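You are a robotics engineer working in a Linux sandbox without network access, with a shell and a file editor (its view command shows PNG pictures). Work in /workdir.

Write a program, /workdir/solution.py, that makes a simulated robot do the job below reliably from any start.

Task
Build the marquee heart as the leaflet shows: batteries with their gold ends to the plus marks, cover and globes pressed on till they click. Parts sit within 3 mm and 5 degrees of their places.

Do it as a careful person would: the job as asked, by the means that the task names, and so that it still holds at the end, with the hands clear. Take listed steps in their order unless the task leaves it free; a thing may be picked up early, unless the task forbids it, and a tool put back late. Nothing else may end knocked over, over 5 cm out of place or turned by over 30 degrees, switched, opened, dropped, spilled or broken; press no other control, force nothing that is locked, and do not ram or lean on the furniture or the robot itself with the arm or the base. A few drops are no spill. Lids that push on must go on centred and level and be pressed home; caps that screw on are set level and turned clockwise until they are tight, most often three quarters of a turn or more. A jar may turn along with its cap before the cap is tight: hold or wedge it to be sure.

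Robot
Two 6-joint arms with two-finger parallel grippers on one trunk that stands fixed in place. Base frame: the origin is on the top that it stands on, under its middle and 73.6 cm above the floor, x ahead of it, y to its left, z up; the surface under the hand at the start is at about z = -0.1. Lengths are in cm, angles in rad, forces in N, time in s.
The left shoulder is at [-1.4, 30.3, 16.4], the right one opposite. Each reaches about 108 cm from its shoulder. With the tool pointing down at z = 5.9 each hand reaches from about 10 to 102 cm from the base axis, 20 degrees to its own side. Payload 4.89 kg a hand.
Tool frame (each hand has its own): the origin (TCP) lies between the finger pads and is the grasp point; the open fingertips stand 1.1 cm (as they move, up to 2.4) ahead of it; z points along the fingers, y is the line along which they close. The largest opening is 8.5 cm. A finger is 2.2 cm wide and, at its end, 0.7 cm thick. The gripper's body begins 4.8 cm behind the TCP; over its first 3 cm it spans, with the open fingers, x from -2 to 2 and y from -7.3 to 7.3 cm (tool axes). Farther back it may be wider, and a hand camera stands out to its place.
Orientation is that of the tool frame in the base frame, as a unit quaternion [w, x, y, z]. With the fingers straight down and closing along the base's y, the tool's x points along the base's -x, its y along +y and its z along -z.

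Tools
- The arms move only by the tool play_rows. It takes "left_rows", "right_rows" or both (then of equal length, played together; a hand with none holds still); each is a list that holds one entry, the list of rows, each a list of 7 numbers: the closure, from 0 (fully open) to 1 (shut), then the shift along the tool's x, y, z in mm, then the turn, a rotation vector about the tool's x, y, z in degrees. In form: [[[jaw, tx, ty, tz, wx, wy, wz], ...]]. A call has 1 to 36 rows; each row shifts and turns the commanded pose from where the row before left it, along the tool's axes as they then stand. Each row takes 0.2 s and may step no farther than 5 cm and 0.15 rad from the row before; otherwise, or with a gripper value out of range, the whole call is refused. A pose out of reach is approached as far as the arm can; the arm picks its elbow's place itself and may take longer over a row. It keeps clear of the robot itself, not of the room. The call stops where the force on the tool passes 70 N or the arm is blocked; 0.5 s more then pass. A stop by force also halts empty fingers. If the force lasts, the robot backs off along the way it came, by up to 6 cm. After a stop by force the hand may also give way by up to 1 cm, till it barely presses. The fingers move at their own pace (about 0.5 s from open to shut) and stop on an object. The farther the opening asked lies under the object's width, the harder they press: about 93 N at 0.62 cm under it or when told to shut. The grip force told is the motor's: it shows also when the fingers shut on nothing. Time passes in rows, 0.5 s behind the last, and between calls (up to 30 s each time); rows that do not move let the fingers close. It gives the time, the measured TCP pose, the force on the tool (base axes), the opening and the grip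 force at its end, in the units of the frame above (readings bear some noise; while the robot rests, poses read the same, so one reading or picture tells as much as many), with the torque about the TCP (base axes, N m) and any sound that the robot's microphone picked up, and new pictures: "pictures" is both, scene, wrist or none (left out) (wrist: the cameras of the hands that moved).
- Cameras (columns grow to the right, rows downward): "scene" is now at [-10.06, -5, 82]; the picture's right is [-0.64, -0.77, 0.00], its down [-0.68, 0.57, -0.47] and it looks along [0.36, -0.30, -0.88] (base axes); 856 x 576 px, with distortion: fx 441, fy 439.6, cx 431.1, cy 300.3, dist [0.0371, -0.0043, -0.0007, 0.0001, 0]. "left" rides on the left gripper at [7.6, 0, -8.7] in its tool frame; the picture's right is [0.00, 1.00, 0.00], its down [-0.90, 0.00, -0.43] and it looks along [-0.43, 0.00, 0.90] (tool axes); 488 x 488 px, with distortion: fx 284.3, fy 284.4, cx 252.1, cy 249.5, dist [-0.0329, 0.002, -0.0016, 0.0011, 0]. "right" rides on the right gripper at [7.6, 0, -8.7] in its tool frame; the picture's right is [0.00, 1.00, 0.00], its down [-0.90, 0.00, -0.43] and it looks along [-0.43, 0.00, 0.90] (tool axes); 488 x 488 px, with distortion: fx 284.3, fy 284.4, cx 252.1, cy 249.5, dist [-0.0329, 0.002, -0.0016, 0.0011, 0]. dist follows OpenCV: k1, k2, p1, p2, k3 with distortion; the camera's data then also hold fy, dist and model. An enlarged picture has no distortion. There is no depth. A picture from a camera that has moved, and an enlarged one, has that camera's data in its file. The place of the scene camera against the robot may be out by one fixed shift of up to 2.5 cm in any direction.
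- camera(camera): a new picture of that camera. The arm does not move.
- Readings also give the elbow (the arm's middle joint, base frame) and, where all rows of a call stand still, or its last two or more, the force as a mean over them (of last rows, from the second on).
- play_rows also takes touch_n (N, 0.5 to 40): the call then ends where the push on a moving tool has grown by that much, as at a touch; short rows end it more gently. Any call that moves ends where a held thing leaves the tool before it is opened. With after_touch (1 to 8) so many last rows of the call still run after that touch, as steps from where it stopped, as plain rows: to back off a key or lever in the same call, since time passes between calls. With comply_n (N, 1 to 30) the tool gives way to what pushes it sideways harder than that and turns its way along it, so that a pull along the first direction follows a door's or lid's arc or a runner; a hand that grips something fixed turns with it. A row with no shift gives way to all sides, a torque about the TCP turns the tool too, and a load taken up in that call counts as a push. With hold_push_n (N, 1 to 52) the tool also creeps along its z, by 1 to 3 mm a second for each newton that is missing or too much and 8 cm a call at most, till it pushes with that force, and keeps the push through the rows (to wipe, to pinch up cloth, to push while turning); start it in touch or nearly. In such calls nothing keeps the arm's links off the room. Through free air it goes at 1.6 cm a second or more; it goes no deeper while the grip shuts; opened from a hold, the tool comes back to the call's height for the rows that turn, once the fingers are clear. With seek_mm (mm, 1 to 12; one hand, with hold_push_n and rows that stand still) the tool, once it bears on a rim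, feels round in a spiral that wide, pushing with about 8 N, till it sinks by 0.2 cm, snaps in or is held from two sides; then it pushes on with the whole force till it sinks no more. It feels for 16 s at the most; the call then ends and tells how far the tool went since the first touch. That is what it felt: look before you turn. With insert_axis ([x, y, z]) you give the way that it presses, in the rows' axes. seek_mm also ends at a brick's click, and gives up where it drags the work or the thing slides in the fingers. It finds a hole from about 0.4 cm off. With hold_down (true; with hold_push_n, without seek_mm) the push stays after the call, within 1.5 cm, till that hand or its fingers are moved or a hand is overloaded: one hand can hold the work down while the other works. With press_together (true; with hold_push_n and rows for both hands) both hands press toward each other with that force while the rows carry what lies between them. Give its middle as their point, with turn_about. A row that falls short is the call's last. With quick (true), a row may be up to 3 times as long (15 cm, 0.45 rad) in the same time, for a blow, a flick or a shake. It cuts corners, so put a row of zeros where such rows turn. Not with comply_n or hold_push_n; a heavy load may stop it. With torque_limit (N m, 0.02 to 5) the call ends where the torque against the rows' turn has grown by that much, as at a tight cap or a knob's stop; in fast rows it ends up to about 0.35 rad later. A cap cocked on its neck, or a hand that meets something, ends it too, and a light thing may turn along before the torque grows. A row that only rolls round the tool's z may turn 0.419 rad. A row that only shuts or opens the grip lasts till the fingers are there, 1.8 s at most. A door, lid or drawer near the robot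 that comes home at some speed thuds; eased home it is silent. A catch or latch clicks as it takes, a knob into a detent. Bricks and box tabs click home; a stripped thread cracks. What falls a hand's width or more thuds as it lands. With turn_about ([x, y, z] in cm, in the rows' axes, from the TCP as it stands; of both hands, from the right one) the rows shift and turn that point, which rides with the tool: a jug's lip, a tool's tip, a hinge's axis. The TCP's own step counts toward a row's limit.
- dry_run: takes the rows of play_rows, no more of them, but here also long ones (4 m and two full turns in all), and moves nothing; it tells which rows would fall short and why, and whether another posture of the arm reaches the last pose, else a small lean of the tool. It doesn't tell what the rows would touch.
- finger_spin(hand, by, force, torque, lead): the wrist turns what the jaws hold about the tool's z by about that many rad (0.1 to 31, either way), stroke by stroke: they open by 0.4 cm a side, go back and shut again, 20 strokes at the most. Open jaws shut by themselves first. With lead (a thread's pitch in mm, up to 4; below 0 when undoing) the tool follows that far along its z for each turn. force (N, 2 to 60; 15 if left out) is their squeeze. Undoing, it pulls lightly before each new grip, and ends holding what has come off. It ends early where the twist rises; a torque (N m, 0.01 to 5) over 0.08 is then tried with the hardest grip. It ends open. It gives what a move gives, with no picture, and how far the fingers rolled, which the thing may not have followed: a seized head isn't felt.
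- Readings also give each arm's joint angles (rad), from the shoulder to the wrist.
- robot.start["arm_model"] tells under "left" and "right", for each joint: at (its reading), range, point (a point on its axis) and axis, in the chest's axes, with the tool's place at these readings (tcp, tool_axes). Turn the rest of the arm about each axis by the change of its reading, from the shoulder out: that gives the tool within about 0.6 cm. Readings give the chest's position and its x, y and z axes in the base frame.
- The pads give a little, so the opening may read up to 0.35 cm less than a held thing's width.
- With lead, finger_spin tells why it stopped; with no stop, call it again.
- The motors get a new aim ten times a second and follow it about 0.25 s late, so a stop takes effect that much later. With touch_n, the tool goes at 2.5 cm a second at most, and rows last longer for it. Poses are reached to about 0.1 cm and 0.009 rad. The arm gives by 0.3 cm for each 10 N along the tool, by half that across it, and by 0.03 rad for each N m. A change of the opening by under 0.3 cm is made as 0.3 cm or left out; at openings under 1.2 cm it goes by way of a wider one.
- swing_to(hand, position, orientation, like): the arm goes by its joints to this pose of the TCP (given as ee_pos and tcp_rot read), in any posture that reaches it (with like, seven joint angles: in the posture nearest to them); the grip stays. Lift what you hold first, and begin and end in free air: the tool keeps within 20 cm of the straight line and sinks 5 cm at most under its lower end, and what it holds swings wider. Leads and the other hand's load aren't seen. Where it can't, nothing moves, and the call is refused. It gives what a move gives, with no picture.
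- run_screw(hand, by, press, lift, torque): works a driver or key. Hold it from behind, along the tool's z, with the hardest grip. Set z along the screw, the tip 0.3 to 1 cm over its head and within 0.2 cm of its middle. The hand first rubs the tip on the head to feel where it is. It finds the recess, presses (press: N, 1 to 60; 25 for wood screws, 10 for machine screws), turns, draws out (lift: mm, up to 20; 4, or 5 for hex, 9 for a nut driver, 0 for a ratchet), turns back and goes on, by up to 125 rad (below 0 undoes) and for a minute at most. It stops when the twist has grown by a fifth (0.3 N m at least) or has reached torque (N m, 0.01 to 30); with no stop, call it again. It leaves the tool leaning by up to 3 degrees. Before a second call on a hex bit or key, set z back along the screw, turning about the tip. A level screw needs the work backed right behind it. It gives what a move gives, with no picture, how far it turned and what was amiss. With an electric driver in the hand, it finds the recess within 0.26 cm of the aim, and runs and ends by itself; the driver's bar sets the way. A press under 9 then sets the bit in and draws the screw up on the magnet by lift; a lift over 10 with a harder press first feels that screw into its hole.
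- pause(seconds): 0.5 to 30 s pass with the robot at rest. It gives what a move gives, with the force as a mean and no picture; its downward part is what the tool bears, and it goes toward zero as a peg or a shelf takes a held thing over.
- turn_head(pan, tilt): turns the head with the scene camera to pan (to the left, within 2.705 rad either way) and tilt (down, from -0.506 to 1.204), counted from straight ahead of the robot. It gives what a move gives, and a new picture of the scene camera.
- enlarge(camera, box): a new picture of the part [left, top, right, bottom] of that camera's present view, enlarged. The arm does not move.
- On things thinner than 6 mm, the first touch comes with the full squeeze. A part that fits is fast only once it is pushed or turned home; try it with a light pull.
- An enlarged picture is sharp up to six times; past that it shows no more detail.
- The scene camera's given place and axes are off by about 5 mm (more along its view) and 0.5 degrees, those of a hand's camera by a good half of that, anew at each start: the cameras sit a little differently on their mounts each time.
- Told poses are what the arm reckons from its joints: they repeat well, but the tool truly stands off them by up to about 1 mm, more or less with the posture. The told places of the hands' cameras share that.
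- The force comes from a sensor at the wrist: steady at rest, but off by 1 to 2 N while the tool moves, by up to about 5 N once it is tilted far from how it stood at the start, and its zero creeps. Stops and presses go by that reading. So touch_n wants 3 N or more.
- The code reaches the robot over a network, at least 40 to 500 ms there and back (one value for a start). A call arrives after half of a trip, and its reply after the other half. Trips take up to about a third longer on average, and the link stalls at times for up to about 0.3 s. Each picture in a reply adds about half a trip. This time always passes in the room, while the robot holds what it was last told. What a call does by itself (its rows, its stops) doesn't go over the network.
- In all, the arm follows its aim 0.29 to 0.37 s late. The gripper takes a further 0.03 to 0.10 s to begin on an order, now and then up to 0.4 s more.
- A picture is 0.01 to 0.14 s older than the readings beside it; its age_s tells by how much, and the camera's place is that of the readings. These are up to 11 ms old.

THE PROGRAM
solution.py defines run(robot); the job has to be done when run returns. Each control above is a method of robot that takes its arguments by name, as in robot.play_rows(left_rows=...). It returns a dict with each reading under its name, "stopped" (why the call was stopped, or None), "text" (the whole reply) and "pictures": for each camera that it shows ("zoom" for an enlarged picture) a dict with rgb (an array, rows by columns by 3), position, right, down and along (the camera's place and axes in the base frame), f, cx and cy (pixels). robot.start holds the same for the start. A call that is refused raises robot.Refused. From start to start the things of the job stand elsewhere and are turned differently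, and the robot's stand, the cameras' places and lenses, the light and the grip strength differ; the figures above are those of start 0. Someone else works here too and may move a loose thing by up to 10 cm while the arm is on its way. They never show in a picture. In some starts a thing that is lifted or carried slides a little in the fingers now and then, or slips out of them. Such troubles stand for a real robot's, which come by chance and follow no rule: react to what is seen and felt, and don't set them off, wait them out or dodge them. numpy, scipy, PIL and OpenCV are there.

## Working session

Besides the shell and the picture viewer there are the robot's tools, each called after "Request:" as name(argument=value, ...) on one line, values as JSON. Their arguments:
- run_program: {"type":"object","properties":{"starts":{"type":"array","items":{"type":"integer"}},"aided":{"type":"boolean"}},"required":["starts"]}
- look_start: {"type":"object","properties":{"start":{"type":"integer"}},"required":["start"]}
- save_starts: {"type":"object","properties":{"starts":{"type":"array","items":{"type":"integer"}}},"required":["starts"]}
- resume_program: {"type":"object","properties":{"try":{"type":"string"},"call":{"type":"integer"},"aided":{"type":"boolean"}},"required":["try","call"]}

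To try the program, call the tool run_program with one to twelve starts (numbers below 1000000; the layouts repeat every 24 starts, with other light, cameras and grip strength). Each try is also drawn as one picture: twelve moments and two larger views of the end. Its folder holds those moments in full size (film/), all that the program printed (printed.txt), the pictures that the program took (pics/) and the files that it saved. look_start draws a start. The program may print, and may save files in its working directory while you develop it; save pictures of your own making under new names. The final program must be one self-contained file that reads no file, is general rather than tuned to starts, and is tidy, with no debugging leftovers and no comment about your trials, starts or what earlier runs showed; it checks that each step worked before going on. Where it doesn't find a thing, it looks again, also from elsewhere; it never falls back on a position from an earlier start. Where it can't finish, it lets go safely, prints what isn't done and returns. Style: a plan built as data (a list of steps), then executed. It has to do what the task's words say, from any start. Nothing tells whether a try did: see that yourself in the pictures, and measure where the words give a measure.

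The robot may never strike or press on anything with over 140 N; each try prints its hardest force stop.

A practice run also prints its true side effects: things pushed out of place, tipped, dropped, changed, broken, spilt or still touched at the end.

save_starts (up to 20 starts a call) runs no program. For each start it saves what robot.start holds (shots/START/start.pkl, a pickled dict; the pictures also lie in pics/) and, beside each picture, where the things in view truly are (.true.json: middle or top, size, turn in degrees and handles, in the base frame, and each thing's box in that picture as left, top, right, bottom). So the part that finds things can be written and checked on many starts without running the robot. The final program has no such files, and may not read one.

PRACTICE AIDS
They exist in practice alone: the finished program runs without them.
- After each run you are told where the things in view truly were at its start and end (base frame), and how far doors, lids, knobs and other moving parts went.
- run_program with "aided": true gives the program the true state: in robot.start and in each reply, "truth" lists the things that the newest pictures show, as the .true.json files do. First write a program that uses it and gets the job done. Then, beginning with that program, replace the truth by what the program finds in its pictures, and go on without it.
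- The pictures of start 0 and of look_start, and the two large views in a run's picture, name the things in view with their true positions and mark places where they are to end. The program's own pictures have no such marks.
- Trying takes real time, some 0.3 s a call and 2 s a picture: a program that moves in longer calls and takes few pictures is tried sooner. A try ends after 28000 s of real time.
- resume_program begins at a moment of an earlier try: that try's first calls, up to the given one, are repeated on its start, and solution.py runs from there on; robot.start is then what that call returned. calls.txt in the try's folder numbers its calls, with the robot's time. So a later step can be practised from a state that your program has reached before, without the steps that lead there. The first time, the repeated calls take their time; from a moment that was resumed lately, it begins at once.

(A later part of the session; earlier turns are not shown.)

```bash
cd /workdir && cat src/25_kit.py src/30_bench.py
```

```text
# ---------------------------------------------------------------- the kit

def mirrored(*points):
    return np.array(sorted({(x, side * y) for x, y in points for side in (1, -1)}), float)


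def at_height(points, z):
    return np.c_[np.asarray(points, float)[:, :2], np.full(len(points), z)]


def rectangle(x, y, z=0.0):
    return at_height([(x, -y), (x, y), (-x, y), (-x, -y)], z)


def heart(radius, z):
    """The heart whose lobes have this radius; all such hearts run parallel."""
    lobe, flank = np.array([3.49, 5.392]), 134.25 * DEG
    angles = np.linspace(-np.arcsin(lobe[1] / radius), flank, 40)
    arc = lobe + radius * np.c_[np.cos(angles), np.sin(angles)]
    tip = (arc[-1] @ level(flank)[:2] / np.cos(flank), 0)
    return at_height(np.vstack([arc, tip, (arc * (1, -1))[:0:-1]]), z)


def depth_in(polygon, points):
    """How far inside the polygon each of the flat points lies."""
    polygon = np.ascontiguousarray(polygon[:, :2], np.float32)
    return np.array([cv2.pointPolygonTest(polygon, (float(p[0]), float(p[1])), True) for p in points])


SHELL_FLOOR, SHELL_RIM, BOX_TOP, LED_TIP, BOARD_THICKNESS = 0.42, 4.39, 2.33, 4.8, 0.9
RIM_OUTSIDE, RIM_INSIDE = heart(6.613, SHELL_RIM), heart(6.272, SHELL_RIM)
RIM_LINES = np.vstack([strokes(RIM_OUTSIDE, 0, 0.6), strokes(RIM_INSIDE, -1, 0.6)])
RIM_LINES[:len(RIM_LINES) // 2, 6] = 1
BATTERY_AXIS, COVER_TOP, FACE_TOP, GLOBE_MIDDLE = 1.46, 2.65, 3.86, 5.43
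SLOTS, PLUS_ASIDE = (-1.15, 1.15), 4.095
WHITE_POSTS = mirrored((4.85, 0), (5.19, 9.35), (-3.97, 4.01))
YELLOW_POSTS = mirrored((7.75, 4.74), (0.05, 8.04), (-8.0, 0))
POSTS = np.vstack([WHITE_POSTS, YELLOW_POSTS])

# Colours as the least and the most of each tone, counted from the shell's white.
WHITE = np.array([(-0.8, -0.09, -0.08), (0.9, 0.05, 0.07)])
YELLOW = np.array([(-1.4, 0.02, 0.37), (0.6, 0.24, 1.3)])
GOLD = np.array([(-1.4, 0.03, 0.15), (0.6, 0.4, 1.3)])
BLACK = np.array([(-2.5, -0.17, -0.17), (-0.4, 0.05, 0.07)])
GREY = np.array([(-1.0, -0.14, -0.15), (0.4, 0.02, 0.0)])
RED = np.array([(-1.8, 0.35, -0.5), (0.3, 1.5, 0.3)])


def is_coloured(view, points, colour):
    tone = view.tone(points) - view.white
    return bool(((tone > colour[0]) & (tone < colour[1])).all())


def open_shell_outline(eye):
    """The rim, and the outer edges of the battery box's end walls."""
    lines = [RIM_LINES]
    for side in (1, -1):
        z = BOX_TOP if side * eye[1] < 2.968 else SHELL_FLOOR
        lines.append(strokes(at_height(side * np.array([(2, 2.968), (-2, 2.968)]), z), -1, 0.5, closed=False))
    return np.vstack(lines)


@dataclass
class Pinch:
    """A way to take a part between the fingers, with the lean that suits it best."""
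    middle: np.ndarray
    across: np.ndarray
    width: float
    approach: np.ndarray
    cost: float = 0.0
    lean: float = 0.0


class Kind:
    """What is known of one kind of part.

    plan, yaws, cell and patches tell how it looks from above, and rest how high its frame lies
    then. span is the width of a close picture of it, and steady how little it moves if nothing
    happens to it. body covers it with balls, and foot holds the points that it can rest on.
    The fingertips go down to grip_depth under the middle of a pinch, and may stand askew to it
    by one of skews (degrees). It is lowered into its seat from entry cm above, and has found the
    way in once it is less than caught cm above.
    """
    cell, clicks, symmetry, skews = 0.15, True, 1, (0,)
    steady = np.repeat([0.025, 0.008], 3)

    def seated_outline(self, eye):
        return self.outline(eye)

    def guesses(self, views, frame):
        """Poses to start a fit from, given a frame found from above."""
        return [shifted(frame, z * EZ) for z in (0, 0.7, -0.7)]

    def seatings(self, seat, held=None):
        """The poses, all alike, in which it can take its seat when it is held so."""
        return [seat @ pose(rotation=turn(k * 2 * np.pi / self.symmetry * EZ)) for k in range(self.symmetry)]

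    def skew(self, frame, seat):
        return min(length(turn_vector(frame[:3, :3].T @ alike[:3, :3])) for alike in self.seatings(seat))

    def unrest(self, rotation):
        """How far it is from a stable and handy way of lying."""
        return between(rotation[:, 2], EZ)


class Globe(Kind):
    """A ball with a neck. Its frame lies in the ball's middle; the neck points along -z."""
    radius, neck_radius, neck_end, hole_radius = 1.05, 0.7, 1.55, 0.375
    rest, span, grip_depth, entry, caught = 1.05, 6.0, 0.85, 2.0, 0.5
    symmetry = 24
    plan, yaws = strokes(ring(1.08, 0, 40)), (0.0,)
    steady = np.repeat([0.04, 0.1], 3)
    body = np.array([(0, 0, 0, 1.05), (0, 0, -1.0, 0.8)])
    foot = np.vstack([radius * all_round(200), ring(neck_radius, -neck_end)])

    def __init__(self, name, colour):
        self.name = name
        self.patches = [(ring(0.55, 0, 12), colour)]

    def limb(self, eye):
        near = self.radius ** 2 / length(eye)
        return ring(np.sqrt(self.radius ** 2 - near ** 2), near, 36) @ swing(EZ, unit(eye)).T

    def outline(self, eye):
        limb = self.limb(eye)
        neck = silhouette(np.vstack([ring(self.neck_radius, z) for z in (-0.75, -self.neck_end)]), eye)
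        lines = []
        for own, other in ((limb, neck), (neck, limb)):
            cut = strokes(own, step=0.15)
            lines.append(cut[depth_in(flattened(other, eye), flattened(middles(cut), eye)) < -0.05])
        if unit(eye + self.neck_end * EZ)[2] < -0.35:
            lines.append(strokes(ring(self.hole_radius, -self.neck_end, 16)[::-1], -1))
        return np.vstack(lines)

    def guesses(self, views, frame):
        ball, _ = fit_outline(views, lambda eye: strokes(self.limb(eye)), frame, (0.5, 0.3, 0.15))
        frames = [pose(ball[:3, 3], swing(EZ, axis)) for axis in all_round(120)]
        scores = [sum(edge_score(view, f, self.outline(apply(inverse(f), view.eye))) for view in views)
                  for f in frames]
        return [frames[k] for k in np.argsort(scores)[:-5:-1]]

    def pinches(self, frame):
        """The fingers lean along the neck, so that it can be turned to point down."""
        axis = frame[:3, 2]
        for k in range(24):
            across = level(heading(axis) + k * 15 * DEG)
            neck = abs(across @ axis) * self.neck_end + length(np.cross(across, axis)) * self.neck_radius
            lean = np.arctan2(axis @ np.cross(across, EZ), axis[2]) % (2 * np.pi)
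            lean = min(lean, 50 * DEG) if lean < 200 * DEG else 0.0
            left = between(-axis, turn(lean * across) @ -EZ)
            half = max(self.radius, neck)
            yield Pinch(frame[:3, 3], across, 2 * half, -EZ, left + 2 * (half - self.radius), lean)

    def skew(self, frame, seat):
        """On its post it can only lean about the mouth of its neck, and that shifts the ball."""
        return max(length((frame - seat)[:2, 3]) - 0.05, 0) / self.neck_end

    def unrest(self, rotation):
        tilt = between(rotation[:, 2], EZ)
        return min(2 * tilt, abs(tilt - np.pi / 2) + 4 * DEG)


class Battery(Kind):
    """Its frame lies in its middle, with x toward the gold end."""
    name = 'battery'
    radius, half, band = 0.715, 2.405, 0.79
    rest, span, grip_depth, entry, caught = 0.72, 9.0, 0.46, 2.5, 0.85
    skews = (0, 22, -22, 42, -42)
    plan, yaws = strokes(rectangle(2.42, 0.74), step=0.15), np.arange(24) * 7.5 * DEG
    patches = [(grid((1.2, 1.6, 2), (-0.4, 0, 0.4), [0]), GOLD), (grid((0, -1, -2), (-0.4, 0, 0.4), [0]), BLACK)]
    body = balls(np.linspace(-1.85 * EX, 1.85 * EX, 9), radius)
    girth = np.roll(ring(radius, 0, 32), 1, axis=1)
    foot = np.vstack([girth - half * EX, girth + half * EX])

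    def outline(self, eye):
        band = strokes(self.girth + self.band * EX)
        return np.vstack([strokes(silhouette(self.foot, eye), step=0.2),
                          band[unit(middles(band)[:, 1:]) @ unit(eye)[1:] > 0.4]])

    def guesses(self, views, frame):
        return [nudged(frame, (0, 0, 0, 0, tilt * DEG, 0)) for tilt in (0, 18, -18)]

    def pinches(self, frame):
        axis = frame[:3, 0]
        across = unit(np.cross(EZ, axis))
        for side in (1, -1):
            for along in (0, 1.2, -1.2):
                yield Pinch(frame[:3, 3] + along * axis, side * across, 2 * self.radius,
                            np.cross(across, axis), 0.4 * abs(along))
            yield Pinch(frame[:3, 3], side * unit(axis * (1, 1, 0)), 2 * self.half + 0.2, -EZ, 1.2)

    def seatings(self, seat, held):
        fingers = held[2, :3]
        return [nudged(seat, (0, 0, 0, np.arctan2(-fingers[1], -fingers[2]), 0, 0))]

    def skew(self, frame, seat):
        return between(frame[:3, 0], seat[:3, 0])

    def unrest(self, rotation):
        return abs(np.arcsin(rotation[2, 0]))


class Cover(Kind):
    """Its frame lies in the middle of its top, with y along its length."""
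    name = 'cover'
    half = np.array([2.59, 3.25])
    rest, span, grip_depth, entry, caught = 0.95, 11.0, 0.3, 1.8, 0.38
    symmetry, skews = 2, (0, 20, -20)
    plan, yaws = strokes(rectangle(*half), step=0.15), np.arange(36) * 5 * DEG
    patches = [(grid((-1.8, 0, 1.8), [y], [0]), GREY) for y in (-2.4, 2.4)]
    body = balls(grid(np.linspace(-2.15, 2.15, 6), np.linspace(-2.8, 2.8, 7), [-0.5]), 0.5)
    foot = np.vstack([rectangle(*half), rectangle(*half, -0.94)])

    def outline(self, eye):
        hull, top = silhouette(self.foot, eye), strokes(rectangle(*self.half))
        return np.vstack([strokes(hull), top[depth_in(flattened(hull, eye), flattened(middles(top), eye)) > 0.25]])

    def pinches(self, frame):
        for side, k, along in product((1, -1), (1, 0), (0, 1.3, -1.3)):
            middle = apply(frame, -0.38 * EZ) + along * frame[:3, 1 - k]
            yield Pinch(middle, side * frame[:3, k], 2 * self.half[k], -frame[:3, 2], 0.3 * (1 - k + abs(along)))


class Face(Kind):
    """Its frame lies on its top, under the rose by which it is gripped."""
    name = 'face'
    rose_width = 3.0
    rest, span, grip_depth, entry, caught = 1.0, 29.0, 1.0, 2.2, 0.2
    cell, clicks = 0.45, False
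    foot = heart(6.175, 0)
    plan, yaws = strokes(foot, step=0.5), np.arange(90) * 4 * DEG
    patches = [(ring(2, 0, 12) + (x, y, 0), RED) for x, y in ((-5, 0), (3, 6), (3, -6))]
    holes = np.vstack([strokes(ring(0.41, 0, 10) + (x, y, 0)) for x, y in POSTS])
    body = np.vstack([balls(middles(strokes(heart(5.9, -0.2), step=0.4))[::4], 0.3),
                      balls(ring(0.8, 1.2, 8), 1.1)])

    def outline(self, eye):
        return np.vstack([self.plan, self.holes])

    def seated_outline(self, eye):
        edge = middles(self.plan)
        at_rim = edge + (eye - edge) * (SHELL_RIM - FACE_TOP) / eye[2]
        return np.vstack([self.plan[depth_in(RIM_INSIDE, at_rim) > 0.05], self.holes])

    def pinches(self, frame):
        for k in range(12):
            yield Pinch(apply(frame, 1.3 * EZ), frame[:3, :3] @ level(k * 30 * DEG), self.rose_width, -frame[:3, 2])


WHITE_GLOBE, YELLOW_GLOBE = Globe('white globe', WHITE), Globe('yellow globe', YELLOW)
BATTERY, COVER, FACE = Battery(), Cover(), Face()
KINDS = (FACE, COVER, BATTERY, WHITE_GLOBE, YELLOW_GLOBE)


def fit_part(kind, views, guesses):
    """The pose in which a part fits the views best, and the share of its outline that was found."""
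    reaches = kind.span * np.array([0.06, 0.04, 0.02, 0.012, 0.012])
    return max((fit_outline(views, kind.outline, guess, reaches) for guess in guesses), key=lambda fit: fit[1])


def refit_part(kind, views, expected, outline=None):
    """As fit_part, for a part whose pose is known. In a single view it moves no more than it has to."""
    least = np.repeat([0.5 if len(views) > 1 else 0.0, 0.0], 3)
    fits = [fit_outline(views, outline or kind.outline, expected, reaches, np.maximum(freedom * kind.steady, least))
            for freedom, reaches in ((1, (0.15, 0.15)), (4, (0.3, 0.15, 0.15)), (14, (0.6, 0.4, 0.2, 0.15)))]
    return next(fit for fit in fits if fit[1] > max(share for _, share in fits) - 0.12)


def has_its_colours(kind, view, frame):
    return all(is_coloured(view, apply(frame, points), colour) for points, colour in kind.patches)

# ---------------------------------------------------------------- the workplace

def fixtures():
    """The shell, the pegs and rails of its board, and the walls round it, as balls in the kit's frame."""
    wall = middles(strokes(heart(6.44, 0), step=0.4))[::2]
    along_box = np.linspace(-2.1, 2.1, 9)
    return np.vstack(
        [balls(at_height(wall, z), 0.25) for z in np.linspace(0.6, SHELL_RIM - 0.25, 5)]
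        + [balls(at_height(POSTS, z), r) for z, r in ((1, 0.65), (1.9, 0.65), (2.8, 0.65), (3.9, 0.3), (4.5, 0.3))]
        + [balls(grid(along_box, (-2.78, 2.78), (1.4, BOX_TOP - 0.2)), 0.2),
           balls(grid(along_box, (-1.6, 1.6), [1.05]), 0.2),
           balls(grid((1, 8), -17.8 - 5.2 * np.arange(5), [0.2]), 0.38),
           balls(grid((-6.55, -8.45, -11.55, -13.45), (-17.7, -21.3), [0.4]), 0.4),
           balls(at_height(mirrored((3.5, 12.6), (-6.5, 5.8), (10.7, 5.4)), 0.7), 0.6),
           balls(grid(np.linspace(-3.3, 5.5, 10), (25.3, 34.7), [0.4]), 0.5),
           balls(grid([40], np.arange(-72, 97, 8), np.arange(0, 72, 8)), 6.0),
           balls(grid(np.arange(-16, 40, 8), [103], np.arange(0, 72, 8)), 6.0)])


FIXTURES = fixtures()
BOARD, TABLE = np.array([(-17, -42), (15, 42)]), np.array([(-56, -59), (34, 60)])
BASE_PLATE = np.array([10.0, 10.0, 1.2])
LEAFLET_SLOPE, LEAFLET_HALF = 60 * DEG, np.array([14.9, 21.0])
LEAFLET_LINES = strokes(rectangle(*LEAFLET_HALF), step=1.0)
LEAFLET_BODY = np.vstack([balls(grid(np.linspace(-13.4, 14, 16), np.linspace(-20.2, 20.2, 22), [-0.8]), 1.1),
                          balls(grid(np.linspace(-2, 10, 4), (-18.5, 18.5), (-4, -8)), 2.8)])


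def within(box, points, margin=0.0):
    return ((points[..., :2] > box[0] - margin) & (points[..., :2] < box[1] + margin)).all(-1)


@dataclass(eq=False)
class Part:
    kind: Kind
    frame: np.ndarray
    measured: bool = False
    doubt: float = 0.0

    @property
    def position(self):
        return self.frame[:3, 3]

    @property
    def body(self):
        return carried(self.frame, self.kind.body) + (0, 0, 0, 0 if self.measured else 0.25)

    def is_near(self, point):
        return length(self.position - point) < self.kind.span / 4

    def hides(self, point, eye):
        """Whether some of this part lies on the line of sight through the point."""
        body = carried(self.frame, self.kind.body)
        return bool((length(np.cross(body[:, :3] - eye, unit(point - eye))) < body[:, 3] + 0.1).any())


class Bench:
    """What the robot knows of its workplace."""

    def __init__(self, robot):
        self.left, self.right = self.hands = [Hand(robot, name, self) for name in ('left', 'right')]
        self.kit = self.leaflet = None
        self.plus_marks, self.loose, self.fitted, self.mishaps = [], [], {}, []

    def other(self, hand):
        return self.left if hand is self.right else self.right

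    def is_fitted(self, kind):
        return any(part.kind is kind for part in self.fitted.values())

    def floor(self, points):
        """The height of what lies under each point: table, board, shell, face or an arm's base plate."""
        points = np.atleast_2d(points)
        if self.kit is None:
            return np.full(len(points), 15.0)
        local = apply(inverse(self.kit), points)
        z = np.where(within(BOARD, local, 0.15), 0.0, -BOARD_THICKNESS)
        for hand in self.hands:
            on_plate = (np.abs(points - hand.linkage.shoulder)[:, :2] < BASE_PLATE[:2] + 0.15).all(1)
            z[on_plate] = BASE_PLATE[2] - BOARD_THICKNESS
        near = np.flatnonzero(length(local[:, :2]) < 13.5)
        z[near[depth_in(RIM_INSIDE, local[near]) > 0]] = FACE_TOP if self.is_fitted(FACE) else SHELL_FLOOR
        return self.kit[2, 3] + z

    def furniture(self):
        """Balls that cover all that stands fast."""
        if self.kit is None:
            return HEAD_STAND
        return np.vstack([HEAD_STAND, carried(self.kit, FIXTURES), carried(self.leaflet, LEAFLET_BODY),
                          *(part.body for part in self.fitted.values() if part.kind is not BATTERY)])

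    def clutter(self, but=None):
        return np.vstack([NO_BALLS] + [part.body for part in self.loose if part is not but])

    def obstacles(self, hand):
        return np.vstack([self.furniture(), self.other(hand).outline(), self.clutter()])

    def in_sight(self, eye, target):
        """Whether nothing that stands fast, and neither arm's base, hides the target."""
        bases = [balls(np.linspace(hand.linkage.shoulder * (1, 1, 0), hand.linkage.shoulder + 4 * EZ, 6), 7.0)
                 for hand in self.hands]
        line = target + np.arange(1.8, length(eye - target), 0.8)[:, None] * unit(eye - target)
        return ball_gap(balls(line, 0.7), np.vstack([self.furniture(), *bases])) > 0

    def on_leaflet(self, eye, point):
        sheet = np.append(LEAFLET_HALF, 0.1)
        eye, point = apply(inverse(self.leaflet), [eye, point])
        return bool(behind_box(eye, point + 0.04 * (point - eye), -sheet, sheet))

    def before_open_shell(self, eye, point):
        eye, point = apply(inverse(self.kit), [eye, point])
        line = [eye + (point - eye) * (z - eye[2]) / (point[2] - eye[2]) for z in (point[2], SHELL_RIM)]
        return not self.is_fitted(FACE) and depth_in(RIM_OUTSIDE, line).max() > -0.5

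    def sightings(self, view, missing=None):
        """The loose parts that a view shows. A kind that is missing is looked for more eagerly."""
        found, charts = [], {}
        for kind, z in product(KINDS, (0.7, FACE_TOP + 1) if self.is_fitted(FACE) else (0.7,)):
            charts[z, kind.cell] = charts.get((z, kind.cell)) or Chart(view, self.kit[2, 3] + z, kind.cell)
            for frame, score in charts[z, kind.cell].matches(kind.plan, kind.yaws, 0.33 if kind is missing else 0.48):
                if kind is BATTERY and not has_its_colours(kind, view, frame):
                    frame = nudged(frame, (0, 0, 0, 0, 0, np.pi))
                if not view.shows(frame[:3, 3], 6) or not has_its_colours(kind, view, frame):
                    continue
                height = self.floor(frame[:3, 3])[0] + kind.rest
                position = view.on_level(view.project(frame[:3, 3]), height)
                if (abs(height - frame[2, 3]) < 2 and within(TABLE, apply(inverse(self.kit), position))
                        and not self.on_leaflet(view.eye, position)
                        and (kind is missing or not self.before_open_shell(view.eye, position))
                        and not any(other.hides(position, view.eye) for other in (*found, *self.fitted.values()))):
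                    on_fixture = kind is not FACE and ball_gap(balls(position, 0.2), self.furniture()) < 0
                    found.append(Part(kind, pose(position, frame[:3, :3]),
                                      doubt=5 * max(0.7 - score, 0) + 1.5 * on_fixture))
        return found

    def note(self, parts):
        """Adds sightings to the loose parts; one that lies where a like part is known is that part."""
        for part in parts:
            for old in self.loose[:]:
                if old.kind is part.kind and old not in parts and old.is_near(part.position):
                    self.loose.remove(old)
                    part.doubt = min(part.doubt, old.doubt)
            self.loose.append(part)

    def doubt(self, part, hand=None):
        """What speaks against going for a part: a poor sighting, and failures (of this hand) at its place."""
        return part.doubt + sum(weight for by, kind, place, weight in self.mishaps
                                if hand in (None, by) and kind is part.kind and part.is_near(place))
```

```bash
cd /workdir && cat src/40_looking.py
```

```text
# ---------------------------------------------------------------- looking

WORK_AHEAD = 36.0                     # how far ahead of the robot the search for the shell begins
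PARKING_HEIGHT = 38.0
CALIBRATION_LOOKS = ((85, 25, -22), (85, 25, 22), (0, -15, 0), (0, 55, 0), (-85, 25, -22), (-85, 25, 22))
SURVEY = ((0, 32), (3, 0), (4, -22), (4, -42), (-19, -40), (-19, -18))
WIDER_SURVEY = ((-20, 6), (-20, 30), (-38, -46), (-38, -22), (-38, 14), (20, -36), (20, -52), (12, -10),
                (12, 12), (20, 36), (0, 48), (0, 16), (-4, 0), (-6, -16), (-6, -52))


class Lookout:
    """Finds and measures things with the camera of the working hand."""

    def __init__(self, robot):
        self.robot, self.bench = robot, Bench(robot)
        self.hand = self.bench.right

    def park(self, hand, work_y):
        """Takes a hand well to its own side of the work."""
        side = np.sign(hand.linkage.shoulder[1])
        y = side * np.clip(side * work_y + 62, 20, 90)
        x = hand.linkage.shoulder[0] + np.sqrt(max(36 ** 2 - (y - hand.linkage.shoulder[1]) ** 2, 15 ** 2))
        if length(hand.aim[:3, 3] - (x, y, PARKING_HEIGHT)) > 6:
            hand.travel_to_any(pose((x + ahead, y, PARKING_HEIGHT), attitude(0)) for ahead in (0, 6))

    def find_shell(self):
        """Looks along the table, starting where the head looks, till the shell shows."""
        scene, hand = self.robot.start['pictures']['scene'], self.hand
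        gaze = View(scene, camera_pose(scene)).on_level((scene['cx'], scene['cy']), 0)
        for aside, yaw in ((-8, 0), (-24, 0), (10, 0), (-8, -1), (-42, -0.5), (28, 0.5), (46, 0.5)):
            target = (WORK_AHEAD, gaze[1] + aside, 0)
            self.park(self.bench.other(hand), target[1])
            if not hand.travel_to_any(hand.viewpoint(target, 50, yaw + k, 15 * DEG) for k in (0, 0.8, -0.8)):
                continue
            view = hand.picture(target)
            chart = Chart(view, SHELL_RIM + 0.4, 0.45)
            for frame, _ in chart.matches(strokes(RIM_OUTSIDE, step=0.5), np.arange(120) * 3 * DEG, 0.55)[:3]:
                if (view.tone(apply(frame, ring(5)))[1] > RED[0, 1]) == self.bench.is_fitted(FACE):
                    return fit_outline([view], self.shell_outline, shifted(frame, -SHELL_RIM * EZ),
                                       (1, 0.6, 0.4), (1, 1, 1, 0.003, 0.003, 0.1))[0]
        raise Setback('the heart shell is nowhere to be seen')

    def find_leaflet(self):
        bench, hand = self.bench, self.hand
        target = apply(bench.kit, (20, 0, 5))
        guesses = [bench.kit @ pose((23.9, y, 12.5), turn(-LEAFLET_SLOPE * EY)) for y in np.arange(-9, 9.1, 1.5)]
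        bench.leaflet = guesses[len(guesses) // 2]
        if hand.travel_to_any(hand.viewpoint(target, 48, 0, lean * DEG, raised=16 * DEG) for lean in (0, 15)):
            view = hand.picture(target)
            fits = [fit_outline([view], lambda eye: LEAFLET_LINES, guess, (1.2, 0.6, 0.3),
                                (0.3, 1, 0.3, 0.01, 0.002, 0.01)) for guess in guesses]
            bench.leaflet = max(fits, key=lambda fit: fit[1])[0]

    def find_plus_marks(self, views):
        """Sees at which end of each battery slot its red plus mark lies."""
        def redness(place):
            return sum(view.tone(apply(self.bench.kit, place + ring(0.15)))[1] for view in views)

        self.bench.plus_marks = [max(at_height(mirrored((x, PLUS_ASIDE)), SHELL_FLOOR), key=redness) for x in SLOTS]

    def shell_outline(self, eye):
        if self.bench.is_fitted(FACE):
            return RIM_LINES[RIM_LINES[:, 6] > 0]
        return RIM_LINES if self.bench.is_fitted(COVER) else open_shell_outline(eye)

    def calibrate(self):
        """Looks at the shell from several sides, to learn its pose and how the camera sits on the hand."""
        bench, hand, views = self.bench, self.hand, []
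        centre = bench.kit[:3, 3]
        outward = heading(centre - hand.linkage.shoulder)
        for yaw, lean, aside in np.array(CALIBRATION_LOOKS) * DEG:
            if hand.travel_to_any(hand.viewpoint(centre, distance, outward + yaw + more * DEG, lean, aside)
                                  for more in (0, 25, -25, 50, -50, 90, -90) for distance in (30, 36)):
                views.append(hand.picture(centre + 3 * EZ, 32))
        if len(views) < 4:
            raise Setback(f'the {hand.name} hand cannot look at the shell')
        before = views[0].frame
        kit, share = fit_outline(views, self.shell_outline, bench.kit, (1, 0.6, 0.4, 0.25, 0.15, 0.15),
                                 (1, 1, 1, 0.002, 0.002, 0.1), calibrate=True)
        if share < 0.6:
            raise Setback('the shell does not fit its pictures')
        bench.kit, hand.correction = kit, hand.correction @ inverse(before) @ views[0].frame
        bare = middles(strokes(heart(6.44, SHELL_RIM))) if bench.is_fitted(FACE) else ring(5.5, SHELL_FLOOR)
        hand.white = np.median([view.tone(apply(kit, bare)) for view in views], 0)
        return views

    def follow_shell(self, views, lift=0.003):
        """Corrects the shell's pose by these views. Returns whether they show it where it was."""
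        kit, share = fit_outline(views, self.shell_outline, self.bench.kit, (0.3, 0.15, 0.15),
                                 (0.3, 0.3, lift, 0.0003, 0.0003, 0.02))
        if share > 0.55:
            self.bench.kit = kit
        return share > 0.55

    def check_shell(self):
        """Measures the shell again; if it is not where it was, looks for it."""
        views, centre = [], apply(self.bench.kit, (0, 0, SHELL_RIM + 2))
        for _ in range(2):
            if self.turn_to(centre, 28, 24, views):
                views.append(self.hand.picture(centre, 28))
        if not self.follow_shell(views, lift=0.1):
            self.bench.kit = self.find_shell()
            self.calibrate()
        return views

    def take_over(self, hand):
        """Makes this hand the working one."""
        if hand is not self.hand:
            self.park(self.hand, self.bench.kit[1, 3])
            self.hand = hand
            if hand.white is not None:
                self.check_shell()
        if hand.white is None:
            self.calibrate()

    def turn_to(self, target, distance, span, apart=()):
        """Brings the camera where it sees span cm round the target, from another side than these views."""
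        bench, hand = self.bench, self.hand
        now = heading(hand.aim[:3, 1]) - np.pi / 2
        ways = sorted(product((0, 45, -45, 90, -90, 135, -135, 180), (25, 0, 48), (-22, 22, 0), (0, 7, 16)),
                      key=lambda way: abs(way[0]) / 60 + abs(way[1] - 25) / 30 + (way[2] == 0) / 4 + way[3] / 7)

        def poses():
            for yaw, lean, aside, more in ways:
                tool = hand.viewpoint(target, distance + more, now + yaw * DEG, lean * DEG, aside * DEG)
                view = hand.view_from(tool)
                if (all(between(view.eye - target, other.eye - target) > 30 * DEG for other in apart)
                        and view.shows(target + ring(0.4 * span)).all() and bench.in_sight(view.eye, target)):
                    yield tool

        return hand.travel_to_any(poses(), 2.0)

    def survey(self, spots, missing=None):
        """Looks at each spot of the table, or only till a part of the missing kind shows."""
        bench = self.bench
        for spot in spots:
            target = apply(bench.kit, (*spot, 0))
            if self.turn_to(target + 5 * EZ, 27, 28):
                bench.note(bench.sightings(self.hand.picture(target), missing))
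            if any(part.kind is missing and bench.doubt(part) < 0.5 for part in bench.loose):
                return

    def find(self, kind):
        """The most promising loose part of a kind; searches the table if none is known."""
        bench = self.bench
        if not any(part.kind is kind and bench.doubt(part) < 2 for part in bench.loose):
            here = apply(inverse(bench.kit), self.hand.aim[:3, 3])[:2]
            self.survey([here, *sorted(SURVEY + WIDER_SURVEY, key=lambda spot: length(spot - here))], kind)
        known = [part for part in bench.loose if part.kind is kind]
        if not known:
            raise Setback(f'no {kind.name} is to be seen')
        return min(known, key=lambda part: bench.doubt(part) + 0.01 * length(part.position - bench.kit[:3, 3]))

    def study(self, part):
        """Measures a loose part from two sides, and notes its neighbours."""
        bench, hand, kind, views = self.bench, self.hand, part.kind, []
        for _ in range(2):
            if not self.turn_to(part.position, max(20, kind.span + 2), kind.span, views):
                raise Setback(f'the {hand.name} hand cannot look at the {kind.name}')
            if not views:
                seen = bench.sightings(hand.picture(part.position, kind.span + 20))
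                same = [other for other in seen if other.kind is kind and other.is_near(part.position)]
                part.frame = same[0].frame if same else part.frame
                bench.loose = [old for old in bench.loose if length(old.position - part.position) > 6]
                bench.note([other for other in seen if other not in same[:1]])
            views.append(hand.picture(part.position, kind.span))
        frame, share = fit_part(kind, views, kind.guesses(views, part.frame))
        if share < 0.45 or not any(has_its_colours(kind, view, frame) for view in views):
            raise NotThere(f'no {kind.name} lies where one was seen')
        part.frame, part.measured, part.doubt = frame, True, 0.0
        bench.note([part])

    def inspect(self, step):
        """Measures a part in its seat. Returns its pose, or None if it is not there."""
        bench, hand, views, wide = self.bench, self.hand, [], []
        seat = bench.kit @ step.seat
        for _ in range(2):
            if not self.turn_to(seat[:3, 3], max(22, step.kind.span + 2), step.kind.span, views):
                raise Setback(f'the {hand.name} hand cannot look at {step.name}')
            views.append(hand.picture(seat[:3, 3], step.kind.span))
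            wide.append(hand.picture(bench.kit[:3, 3], 32))
        self.follow_shell(wide)
        frame, share = refit_part(step.kind, views, bench.kit @ step.seat, step.kind.seated_outline)
        there = share > 0.3 and any(has_its_colours(step.kind, view, frame) for view in views)
        return frame if there else None

    def sits(self, step, frame):
        seat = self.bench.kit @ step.seat
        return (frame is not None and length(frame[:3, 3] - seat[:3, 3]) < 0.24
                and step.kind.skew(frame, seat) < 4 * DEG)

    def review(self):
        """Looks over the finished heart, and strikes off each globe that has left its seat."""
        bench, views = self.bench, self.check_shell()
        for step in [step for step in bench.fitted if isinstance(step.kind, Globe)]:
            frame, share = refit_part(step.kind, views, bench.kit @ step.seat, step.kind.seated_outline)
            if not (share > 0.4 and self.sits(step, frame) or self.sits(step, self.inspect(step))):
                del bench.fitted[step]
        return True
```

```bash
cd /workdir && cat src/50_building.py src/60_plan.py
```

```text
# ---------------------------------------------------------------- handling parts

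HOVER, SAFE_HEIGHT = 4.5, 11.0
ATTEMPTS = 16
HELD_PUSH, FULL_PUSH = 26.0, 56.0
FEELING_ROUND = ((0, 0), (0.12, 0), (-0.12, 0), (0, 0.12), (0, -0.12), (0.25, 0), (-0.25, 0),
                 (0.15, 0.15), (-0.15, -0.15), (0.15, -0.15), (-0.15, 0.15))


@dataclass
class Grip:
    """A tool pose at which to shut the fingers; settling is how the part moves as they shut."""
    tool: np.ndarray
    settling: np.ndarray
    width: float
    opening: float
    cost: float
    weighed: bool = False


def all_grips(part):
    """Every way to grip a part, whatever stands round it."""
    kind = part.kind
    for pinch, skew in product(kind.pinches(part.frame), DEG * np.array(kind.skews)):
        settling = pinned(turn(skew * pinch.approach), pinch.middle, pinch.middle)
        axes = settling[:3, :3] @ np.c_[np.cross(pinch.across, pinch.approach), pinch.across, pinch.approach]
        span = pinch.width / np.cos(skew) + 2.4 * PAD_HALF_WIDTH * abs(np.tan(skew))
        for lean in {pinch.lean, 1.12 * pinch.lean, *(DEG * np.array([-35, -18, 0, 18, 35, 45]))}:
            offset = 0.47 * np.clip(lean / (40 * DEG), -1, 1)
            depth = (kind.grip_depth - (PAD_HALF_WIDTH - abs(offset)) * abs(np.sin(lean))) / np.cos(lean)
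            for rise, play in product((0, 0.3), (0.6, 0.25)):
                tool = pinned(axes @ turn(lean * EY), (-offset, 0, fingertip(pinch.width) - depth),
                              pinch.middle + rise * kind.grip_depth * EZ)
                cost = pinch.cost + 5 * abs(skew) + abs(lean - pinch.lean) + 3 * rise + 0.3 * (0.6 - play)
                if span + 2 * play <= FULL_GAP:
                    yield Grip(tool, settling, pinch.width, span + 2 * play, cost)


class Builder(Lookout):
    """Carries out the steps of the plan."""

    def __init__(self, robot):
        super().__init__(robot)
        self.held = None

    # ---- choosing

    def seatings(self, step, held, width):
        """The tool poses that put a part, held so, in the seat of a step; the roomiest come first."""
        hand, obstacles, options = self.hand, self.bench.obstacles(self.hand), []
        for seat in step.kind.seatings(self.bench.kit @ step.seat, held):
            tool = seat @ inverse(held)
            if between(tool[:3, 2], -EZ) < 50 * DEG:
                around, under, arm = hand.clearance(tool, obstacles, width + 0.2)
                if min(around, under) > 0 and arm > 0.5:
                    way = np.abs(hand.linkage.joints(tool) - hand.q).max()
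                    options.append((0.08 * way - min(around, 1.2) - 0.1 * min(arm, 6), tool))
        return [tool for _, tool in sorted(options, key=lambda option: option[0])]

    def grips(self, part, step):
        """The grips that there is room for, the best first."""
        bench, hand = self.bench, self.hand
        fast, clutter = np.vstack([bench.furniture(), bench.other(hand).outline()]), bench.clutter(but=part)
        waiting = list(all_grips(part))
        while waiting:
            grip = waiting.pop(int(np.argmin([grip.cost for grip in waiting])))
            if grip.weighed:
                yield grip
                continue
            around, under, arm = np.min([hand.clearance(grip.tool, fast, gap) for gap in (grip.width, grip.opening)], 0)
            crowd = gripper_gap(grip.tool, grip.opening, clutter)
            if min(around, under) > 0.04 and arm > 0 and crowd > -0.5:
                seats = self.seatings(step, inverse(grip.tool) @ part.frame, grip.width)
                grip.cost += 2.5 * max(0.4 - crowd, 0) + max(0.3 - around, 0) + (0 if seats else 1)
                grip.weighed = True
                waiting.append(grip)

    # ---- picking up

    def approach(self, part, step):
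        """Brings the open fingers over the part. Returns the grip."""
        hand, failed = self.hand, []
        for grip in self.grips(part, step):
            over = shifted(grip.tool, HOVER * EZ)
            if len(failed) < 10 and not any(np.allclose(over[:3, :3], other) for other in failed):
                path = hand.route(over)
                if path is not None and hand.allowed([*path, grip.tool]):
                    hand.opening = grip.opening
                    hand.travel(path)
                    return grip
                failed.append(over[:3, :3])
        raise Setback(f'the {hand.name} hand has no room to grip the {part.kind.name}')

    def pick(self, part, step):
        hand, kind = self.hand, part.kind
        grip = self.approach(part, step)
        view = hand.picture(part.position, kind.span)
        frame, share = refit_part(kind, [view], part.frame)
        sight = unit(frame[:3, 3] - view.eye)
        shift = np.cross(sight, np.cross(frame[:3, 3] - part.position, sight))
        frame = pose(part.position + shift, frame[:3, :3])
        if share < 0.4 or length(shift) > 0.4:
            raise Setback(f'the {kind.name} is no longer where it was measured')
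        tool = shifted(grip.tool, shift * (1, 1, 0))
        hand.slide(shifted(tool, 3 * EZ))
        if hand.slide(tool, touch_n=7) and hand.aim[2, 3] > tool[2, 3] + 0.25:
            raise Setback(f'the fingers met something beside the {kind.name}')
        hand.jaws(0)
        if not 0.5 * grip.width < hand.gap < grip.width + 0.5:
            raise Setback(f'the fingers did not close on the {kind.name}')
        self.bench.loose.remove(part)
        self.hold(Part(kind, inverse(hand.aim) @ grip.settling @ frame, measured=True))
        hand.slide(shifted(hand.aim, HOVER * EZ), step=1.5)
        self.check_grip()

    def hold(self, part):
        """Notes what the fingers hold; its frame is in the tool's axes."""
        self.held, self.hand.load = part, part.body if part else NO_BALLS

    def still_holds(self):
        self.hand.jaws(self.hand.opening)
        return self.held is not None and self.hand.gap > 0.6

    def check_grip(self):
        """Measures how the held part sits between the fingers."""
        hand, kind = self.hand, self.held.kind
        view = hand.picture(apply(hand.aim, self.held.position), kind.span)
        expected = view.tool @ self.held.frame
        frame, share = refit_part(kind, [view], expected)
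        if share < 0.5:
            frame, share = fit_part(kind, [view], [frame, *kind.guesses([view], expected)])
        if share < 0.35:
            raise Setback(f'the {kind.name} does not sit well in the fingers')
        self.hold(Part(kind, inverse(view.tool) @ frame, measured=True))

    # ---- putting down

    def release(self, play):
        """Opens the fingers by a little and lifts them clear."""
        hand = self.hand
        hand.jaws(hand.gap + play)
        self.hold(None)
        hand.slide(shifted(hand.aim, 6 * EZ), step=1.5)
        hand.jaws(FULL_GAP)

    def rests(self):
        """Tool poses that lay the held part on a free spot of the board, those first that suit a new grip."""
        bench, hand, kind = self.bench, self.hand, self.held.kind
        obstacles = bench.obstacles(hand)
        spots = apply(bench.kit, grid(np.arange(-12, 9, 4), np.arange(-37, 38, 3), [0]))
        spots = [spot for spot in spots if length(spot - bench.kit[:3, 3]) > 14
                 and all(part.kind is not FACE or length(spot - part.position) > 16 for part in bench.loose)]
        spots.sort(key=lambda spot: 0.2 * max(abs(length((spot - hand.linkage.shoulder)[:2]) - 48) - 8, 0)
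                   + 0.02 * length(spot - hand.aim[:3, 3]) - min(ball_gap(balls(spot, 0), obstacles), kind.span / 2 + 2))
        lean = min(np.arange(-38, 53, 2) * DEG,
                   key=lambda lean: kind.unrest(attitude(0, lean) @ self.held.frame[:3, :3]) + 0.05 * abs(lean))
        others = []
        for spot, yaw in product(spots[:10], sorted(np.arange(-6, 6) * 30 * DEG, key=abs)):
            rotation = attitude(heading(spot - hand.linkage.shoulder) + yaw, lean)
            frame = pose(spot, rotation @ self.held.frame[:3, :3])
            frame = shifted(frame, (spot[2] - apply(frame, kind.foot)[:, 2].min()) * EZ)
            tool = frame @ inverse(self.held.frame)
            around, under, arm = hand.clearance(tool, obstacles, hand.gap + 1)
            if around > 0.5 and under > -0.2 and arm > 1:
                again = min(all_grips(Part(kind, frame)), key=lambda grip: grip.cost)
                around, _, arm = hand.clearance(again.tool, obstacles, again.opening)
                if around > 0.5 and arm > 2:
                    yield tool
                else:
                    others.append(tool)
        yield from others

    def set_down(self):
        """Lays the held part on the board."""
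        hand = self.hand
        if not hand.travel_to_any((shifted(tool, 3.5 * EZ) for tool in self.rests()), 0.5):
            raise Setback(f'there is no free spot for the {self.held.kind.name}')
        hand.slide(shifted(hand.aim, -2 * EZ), touch_n=6)
        hand.slide(shifted(hand.aim, -1.8 * EZ), step=0.15, touch_n=4)
        self.bench.loose.append(Part(self.held.kind, hand.aim @ self.held.frame))
        self.release(1.0)

    # ---- fitting

    def carry(self, step):
        """Brings the held part over its seat. Returns the tool pose that seats it, or None if this grip can't."""
        hand, kind = self.hand, step.kind
        options = self.seatings(step, self.held.frame, hand.gap + 0.2)
        if not hand.travel_to_any((shifted(tool, kind.entry * EZ) for tool in options), 0.0):
            return None
        self.check_grip()
        options = [seat @ inverse(self.held.frame) for seat in kind.seatings(self.bench.kit @ step.seat, self.held.frame)]
        tool = min(options, key=lambda tool: length(turn_vector(tool[:3, :3].T @ hand.aim[:3, :3])))
        hand.slide(shifted(tool, kind.entry * EZ))
        return tool

    def press(self, home, rest_force, limit, clicks=None):
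        """Pushes down, ever harder, till the count of clicks passes this one or the tool bears firmly at home."""
        hand = self.hand
        for _ in range(16):
            push = hand.read('force')[2] - rest_force
            clicked = clicks is None or hand.clicks > clicks
            if push > limit or (clicked and push > 7 and hand.measured()[2, 3] < home + 0.15):
                break
            if hand.measured()[2, 3] < home - 0.4:
                break
            hand.slide(shifted(hand.aim, -0.22 * EZ))
        hand.slide(shifted(hand.aim, max(hand.measured()[2, 3] - hand.aim[2, 3] - 0.03, 0) * EZ))

    def insert(self, step, tool):
        """Lowers the held part into its seat; where it lands on an edge, tries again a little aside."""
        hand, kind, clicks = self.hand, step.kind, self.hand.clicks
        rest_force = hand.read('force')[2]
        across = unit(tool[:3, 1] * (1, 1, 0))
        for ahead, aside in FEELING_ROUND:
            target = shifted(tool, ahead * np.cross(across, EZ) + aside * across)
            hand.slide(shifted(target, (hand.aim[2, 3] - tool[2, 3]) * EZ))
            touched = hand.slide(shifted(target, -0.6 * EZ), step=0.2, touch_n=6)
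            if not touched and hand.clicks == clicks:
                raise Setback(f'the {kind.name} met nothing at its seat')
            if hand.clicks > clicks or hand.aim[2, 3] < tool[2, 3] + kind.caught:
                self.press(tool[2, 3], rest_force, HELD_PUSH, clicks if kind.clicks else None)
                return
            hand.slide(shifted(hand.aim, 0.6 * EZ))
        raise Setback(f'the {kind.name} does not go into its seat')

    def press_home(self, step, position):
        """Presses on a part that lies in its seat, with the tips of the shut fingers."""
        hand, kind, seat = self.hand, step.kind, self.bench.kit @ step.seat
        top = (kind.body[:, 2] + kind.body[:, 3]).max() + fingertip(0)
        hand.jaws(0)
        over = [pose(position + (top + 3.5) * EZ, attitude(heading(seat[:3, 0]) + k * np.pi / 2)) for k in range(4)]
        if hand.travel_to_any(sorted(over, key=lambda tool: between(tool[:3, 0], hand.aim[:3, 0])), 0.3):
            hand.slide(shifted(hand.aim, -2 * EZ), touch_n=6)
            rest_force, clicks = hand.read('force')[2], hand.clicks
            hand.slide(shifted(hand.aim, -2.5 * EZ), step=0.2, touch_n=6)
            self.press(seat[2, 3] + top, rest_force, FULL_PUSH, clicks if kind.clicks else None)
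            hand.slide(shifted(hand.aim, 6 * EZ))
        hand.jaws(FULL_GAP)

    def secure(self, step, clicks):
        """Checks that the part has clicked into its seat, and presses it home if it has not."""
        bench, kind = self.bench, step.kind
        for presses_left in (2, 1, 0):
            frame = self.inspect(step)
            seat = bench.kit @ step.seat
            position = (seat if frame is None else frame)[:3, 3]
            sits, clicked = self.sits(step, frame), kind.clicks and self.hand.clicks > clicks
            if sits and (clicked or not kind.clicks) or (sits or clicked) and not presses_left:
                bench.fitted[step] = Part(kind, seat, measured=True)
                return
            if not clicked:
                if not presses_left or length((position - seat[:3, 3])[:2]) > 0.4:
                    break
                self.press_home(step, position)
        bench.loose.append(Part(kind, seat if frame is None else frame, doubt=-1))
        raise Setback(f'the {kind.name} has not taken its seat')

    # ---- the steps

    def hand_for(self, part):
        def cost(hand):
            reach = max(length((place - hand.linkage.shoulder)[:2]) for place in (part.position, self.bench.kit[:3, 3]))
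            return max(reach - 62, 0) / 8 + self.bench.doubt(part, hand) + 1.2 * (hand is not self.hand)

        return min(self.bench.hands, key=cost)

    def fetch(self, step):
        part = self.find(step.kind)
        try:
            self.take_over(self.hand_for(part))
            self.study(part)
            self.pick(part, step)
        except Setback as trouble:
            self.bench.mishaps.append((self.hand, part.kind, part.position, 3 if isinstance(trouble, NotThere) else 1))
            raise

    def attempt(self, step):
        """Fetches a part for the step and fits it. Returns False if it had to be laid down for a better grip."""
        if self.held is None:
            self.fetch(step)
        tool, clicks = self.carry(step), self.hand.clicks
        if tool is None:
            self.set_down()
            return False
        try:
            self.insert(step, tool)
        except Setback:
            if self.hand.clicks == clicks and self.still_holds():
                raise
        self.release(0.5)
        self.secure(step, clicks)
        return True

    def free_hand(self):
        """After a setback: lays down what is still held, and leaves the hand open and clear."""
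        hand = self.hand
        below = np.append(hand.aim[:2, 3], self.bench.floor(hand.aim[:3, 3]))
        if self.still_holds():
            hand.rise(below[2] + SAFE_HEIGHT)
            self.set_down()
            return
        if self.held:
            self.bench.loose.append(Part(self.held.kind, pose(below + self.held.kind.rest * EZ), doubt=-1))
            self.hold(None)
        elif hand.opening == 0:
            hand.jaws(hand.gap + 0.6)
        hand.rise(below[2] + SAFE_HEIGHT)
        hand.jaws(FULL_GAP)

    def recover(self):
        for _ in range(3):
            try:
                return self.free_hand()
            except Setback as trouble:
                print(f'freeing the hand: {trouble}')

    def persist(self, name, action, *arguments):
        """Repeats an action till it reports success. Returns whether it did."""
        for _ in range(ATTEMPTS):
            try:
                if action(*arguments):
                    return True
            except Setback as trouble:
                print(f'{name}: {trouble}')
                self.recover()
        return False

    def do(self, step):
        return step in self.bench.fitted or self.persist(step.name, self.attempt, step)

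    def prepare(self):
        """Finds the shell, the leaflet's stand, the plus marks and the loose parts."""
        for hand in self.bench.hands:
            hand.rise(PARKING_HEIGHT)
        self.bench.kit = None
        self.bench.kit = self.find_shell()
        self.find_leaflet()
        self.park(self.bench.other(self.hand), self.bench.kit[1, 3])
        self.find_plus_marks(self.calibrate())
        self.survey(SURVEY)
        return True

    def withdraw(self):
        """Takes the working hand away, empty. What found no free spot is lowered where it is."""
        bench, hand = self.bench, self.hand
        if self.held:
            hand.slide(shifted(hand.aim, (bench.floor(hand.aim[:3, 3]) - hand.aim[2, 3]) * EZ), touch_n=5)
            self.release(1.0)
        if bench.kit is not None:
            self.park(hand, bench.kit[1, 3])
        return True
# ---------------------------------------------------------------- the plan

@dataclass(eq=False)
class Step:
    """One part to fit, and its seat in the kit's frame."""
    name: str
    kind: Kind
    seat: np.ndarray


def make_plan(plus_marks):
    """The leaflet's steps, in its order."""
    plan = []
    for n, (x, y, _) in enumerate(plus_marks, 1):
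        to_plus = np.sign(y) * EY
        plan.append(Step(f'battery {n}', BATTERY, pose((x, 0, BATTERY_AXIS) - 0.05 * to_plus, swing(EX, to_plus))))
    plan += [Step('the cover', COVER, pose(COVER_TOP * EZ)), Step('the face', FACE, pose(FACE_TOP * EZ))]
    for kind, posts in ((WHITE_GLOBE, WHITE_POSTS), (YELLOW_GLOBE, YELLOW_POSTS)):
        plan += [Step(f'{kind.name} {n}', kind, pose((x, y, GLOBE_MIDDLE))) for n, (x, y) in enumerate(posts, 1)]
    return plan


def execute(builder, plan):
    """Takes the steps in their order, and again those that a last look finds undone. Returns what is left."""
    for _ in range(3):
        if all(step in builder.bench.fitted for step in plan) or not all(builder.do(step) for step in plan):
            break
        builder.persist('the last look', builder.review)
    return [step.name for step in plan if step not in builder.bench.fitted]


def run(robot):
    builder = Builder(robot)
    left = ['batteries', 'cover', 'face', 'globes']
    if builder.persist('looking round', builder.prepare):
        left = execute(builder, make_plan(builder.bench.plus_marks))
    builder.persist('withdrawing', builder.withdraw)
    print('Not done: ' + ', '.join(left) if left else 'The marquee heart is built.')
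```

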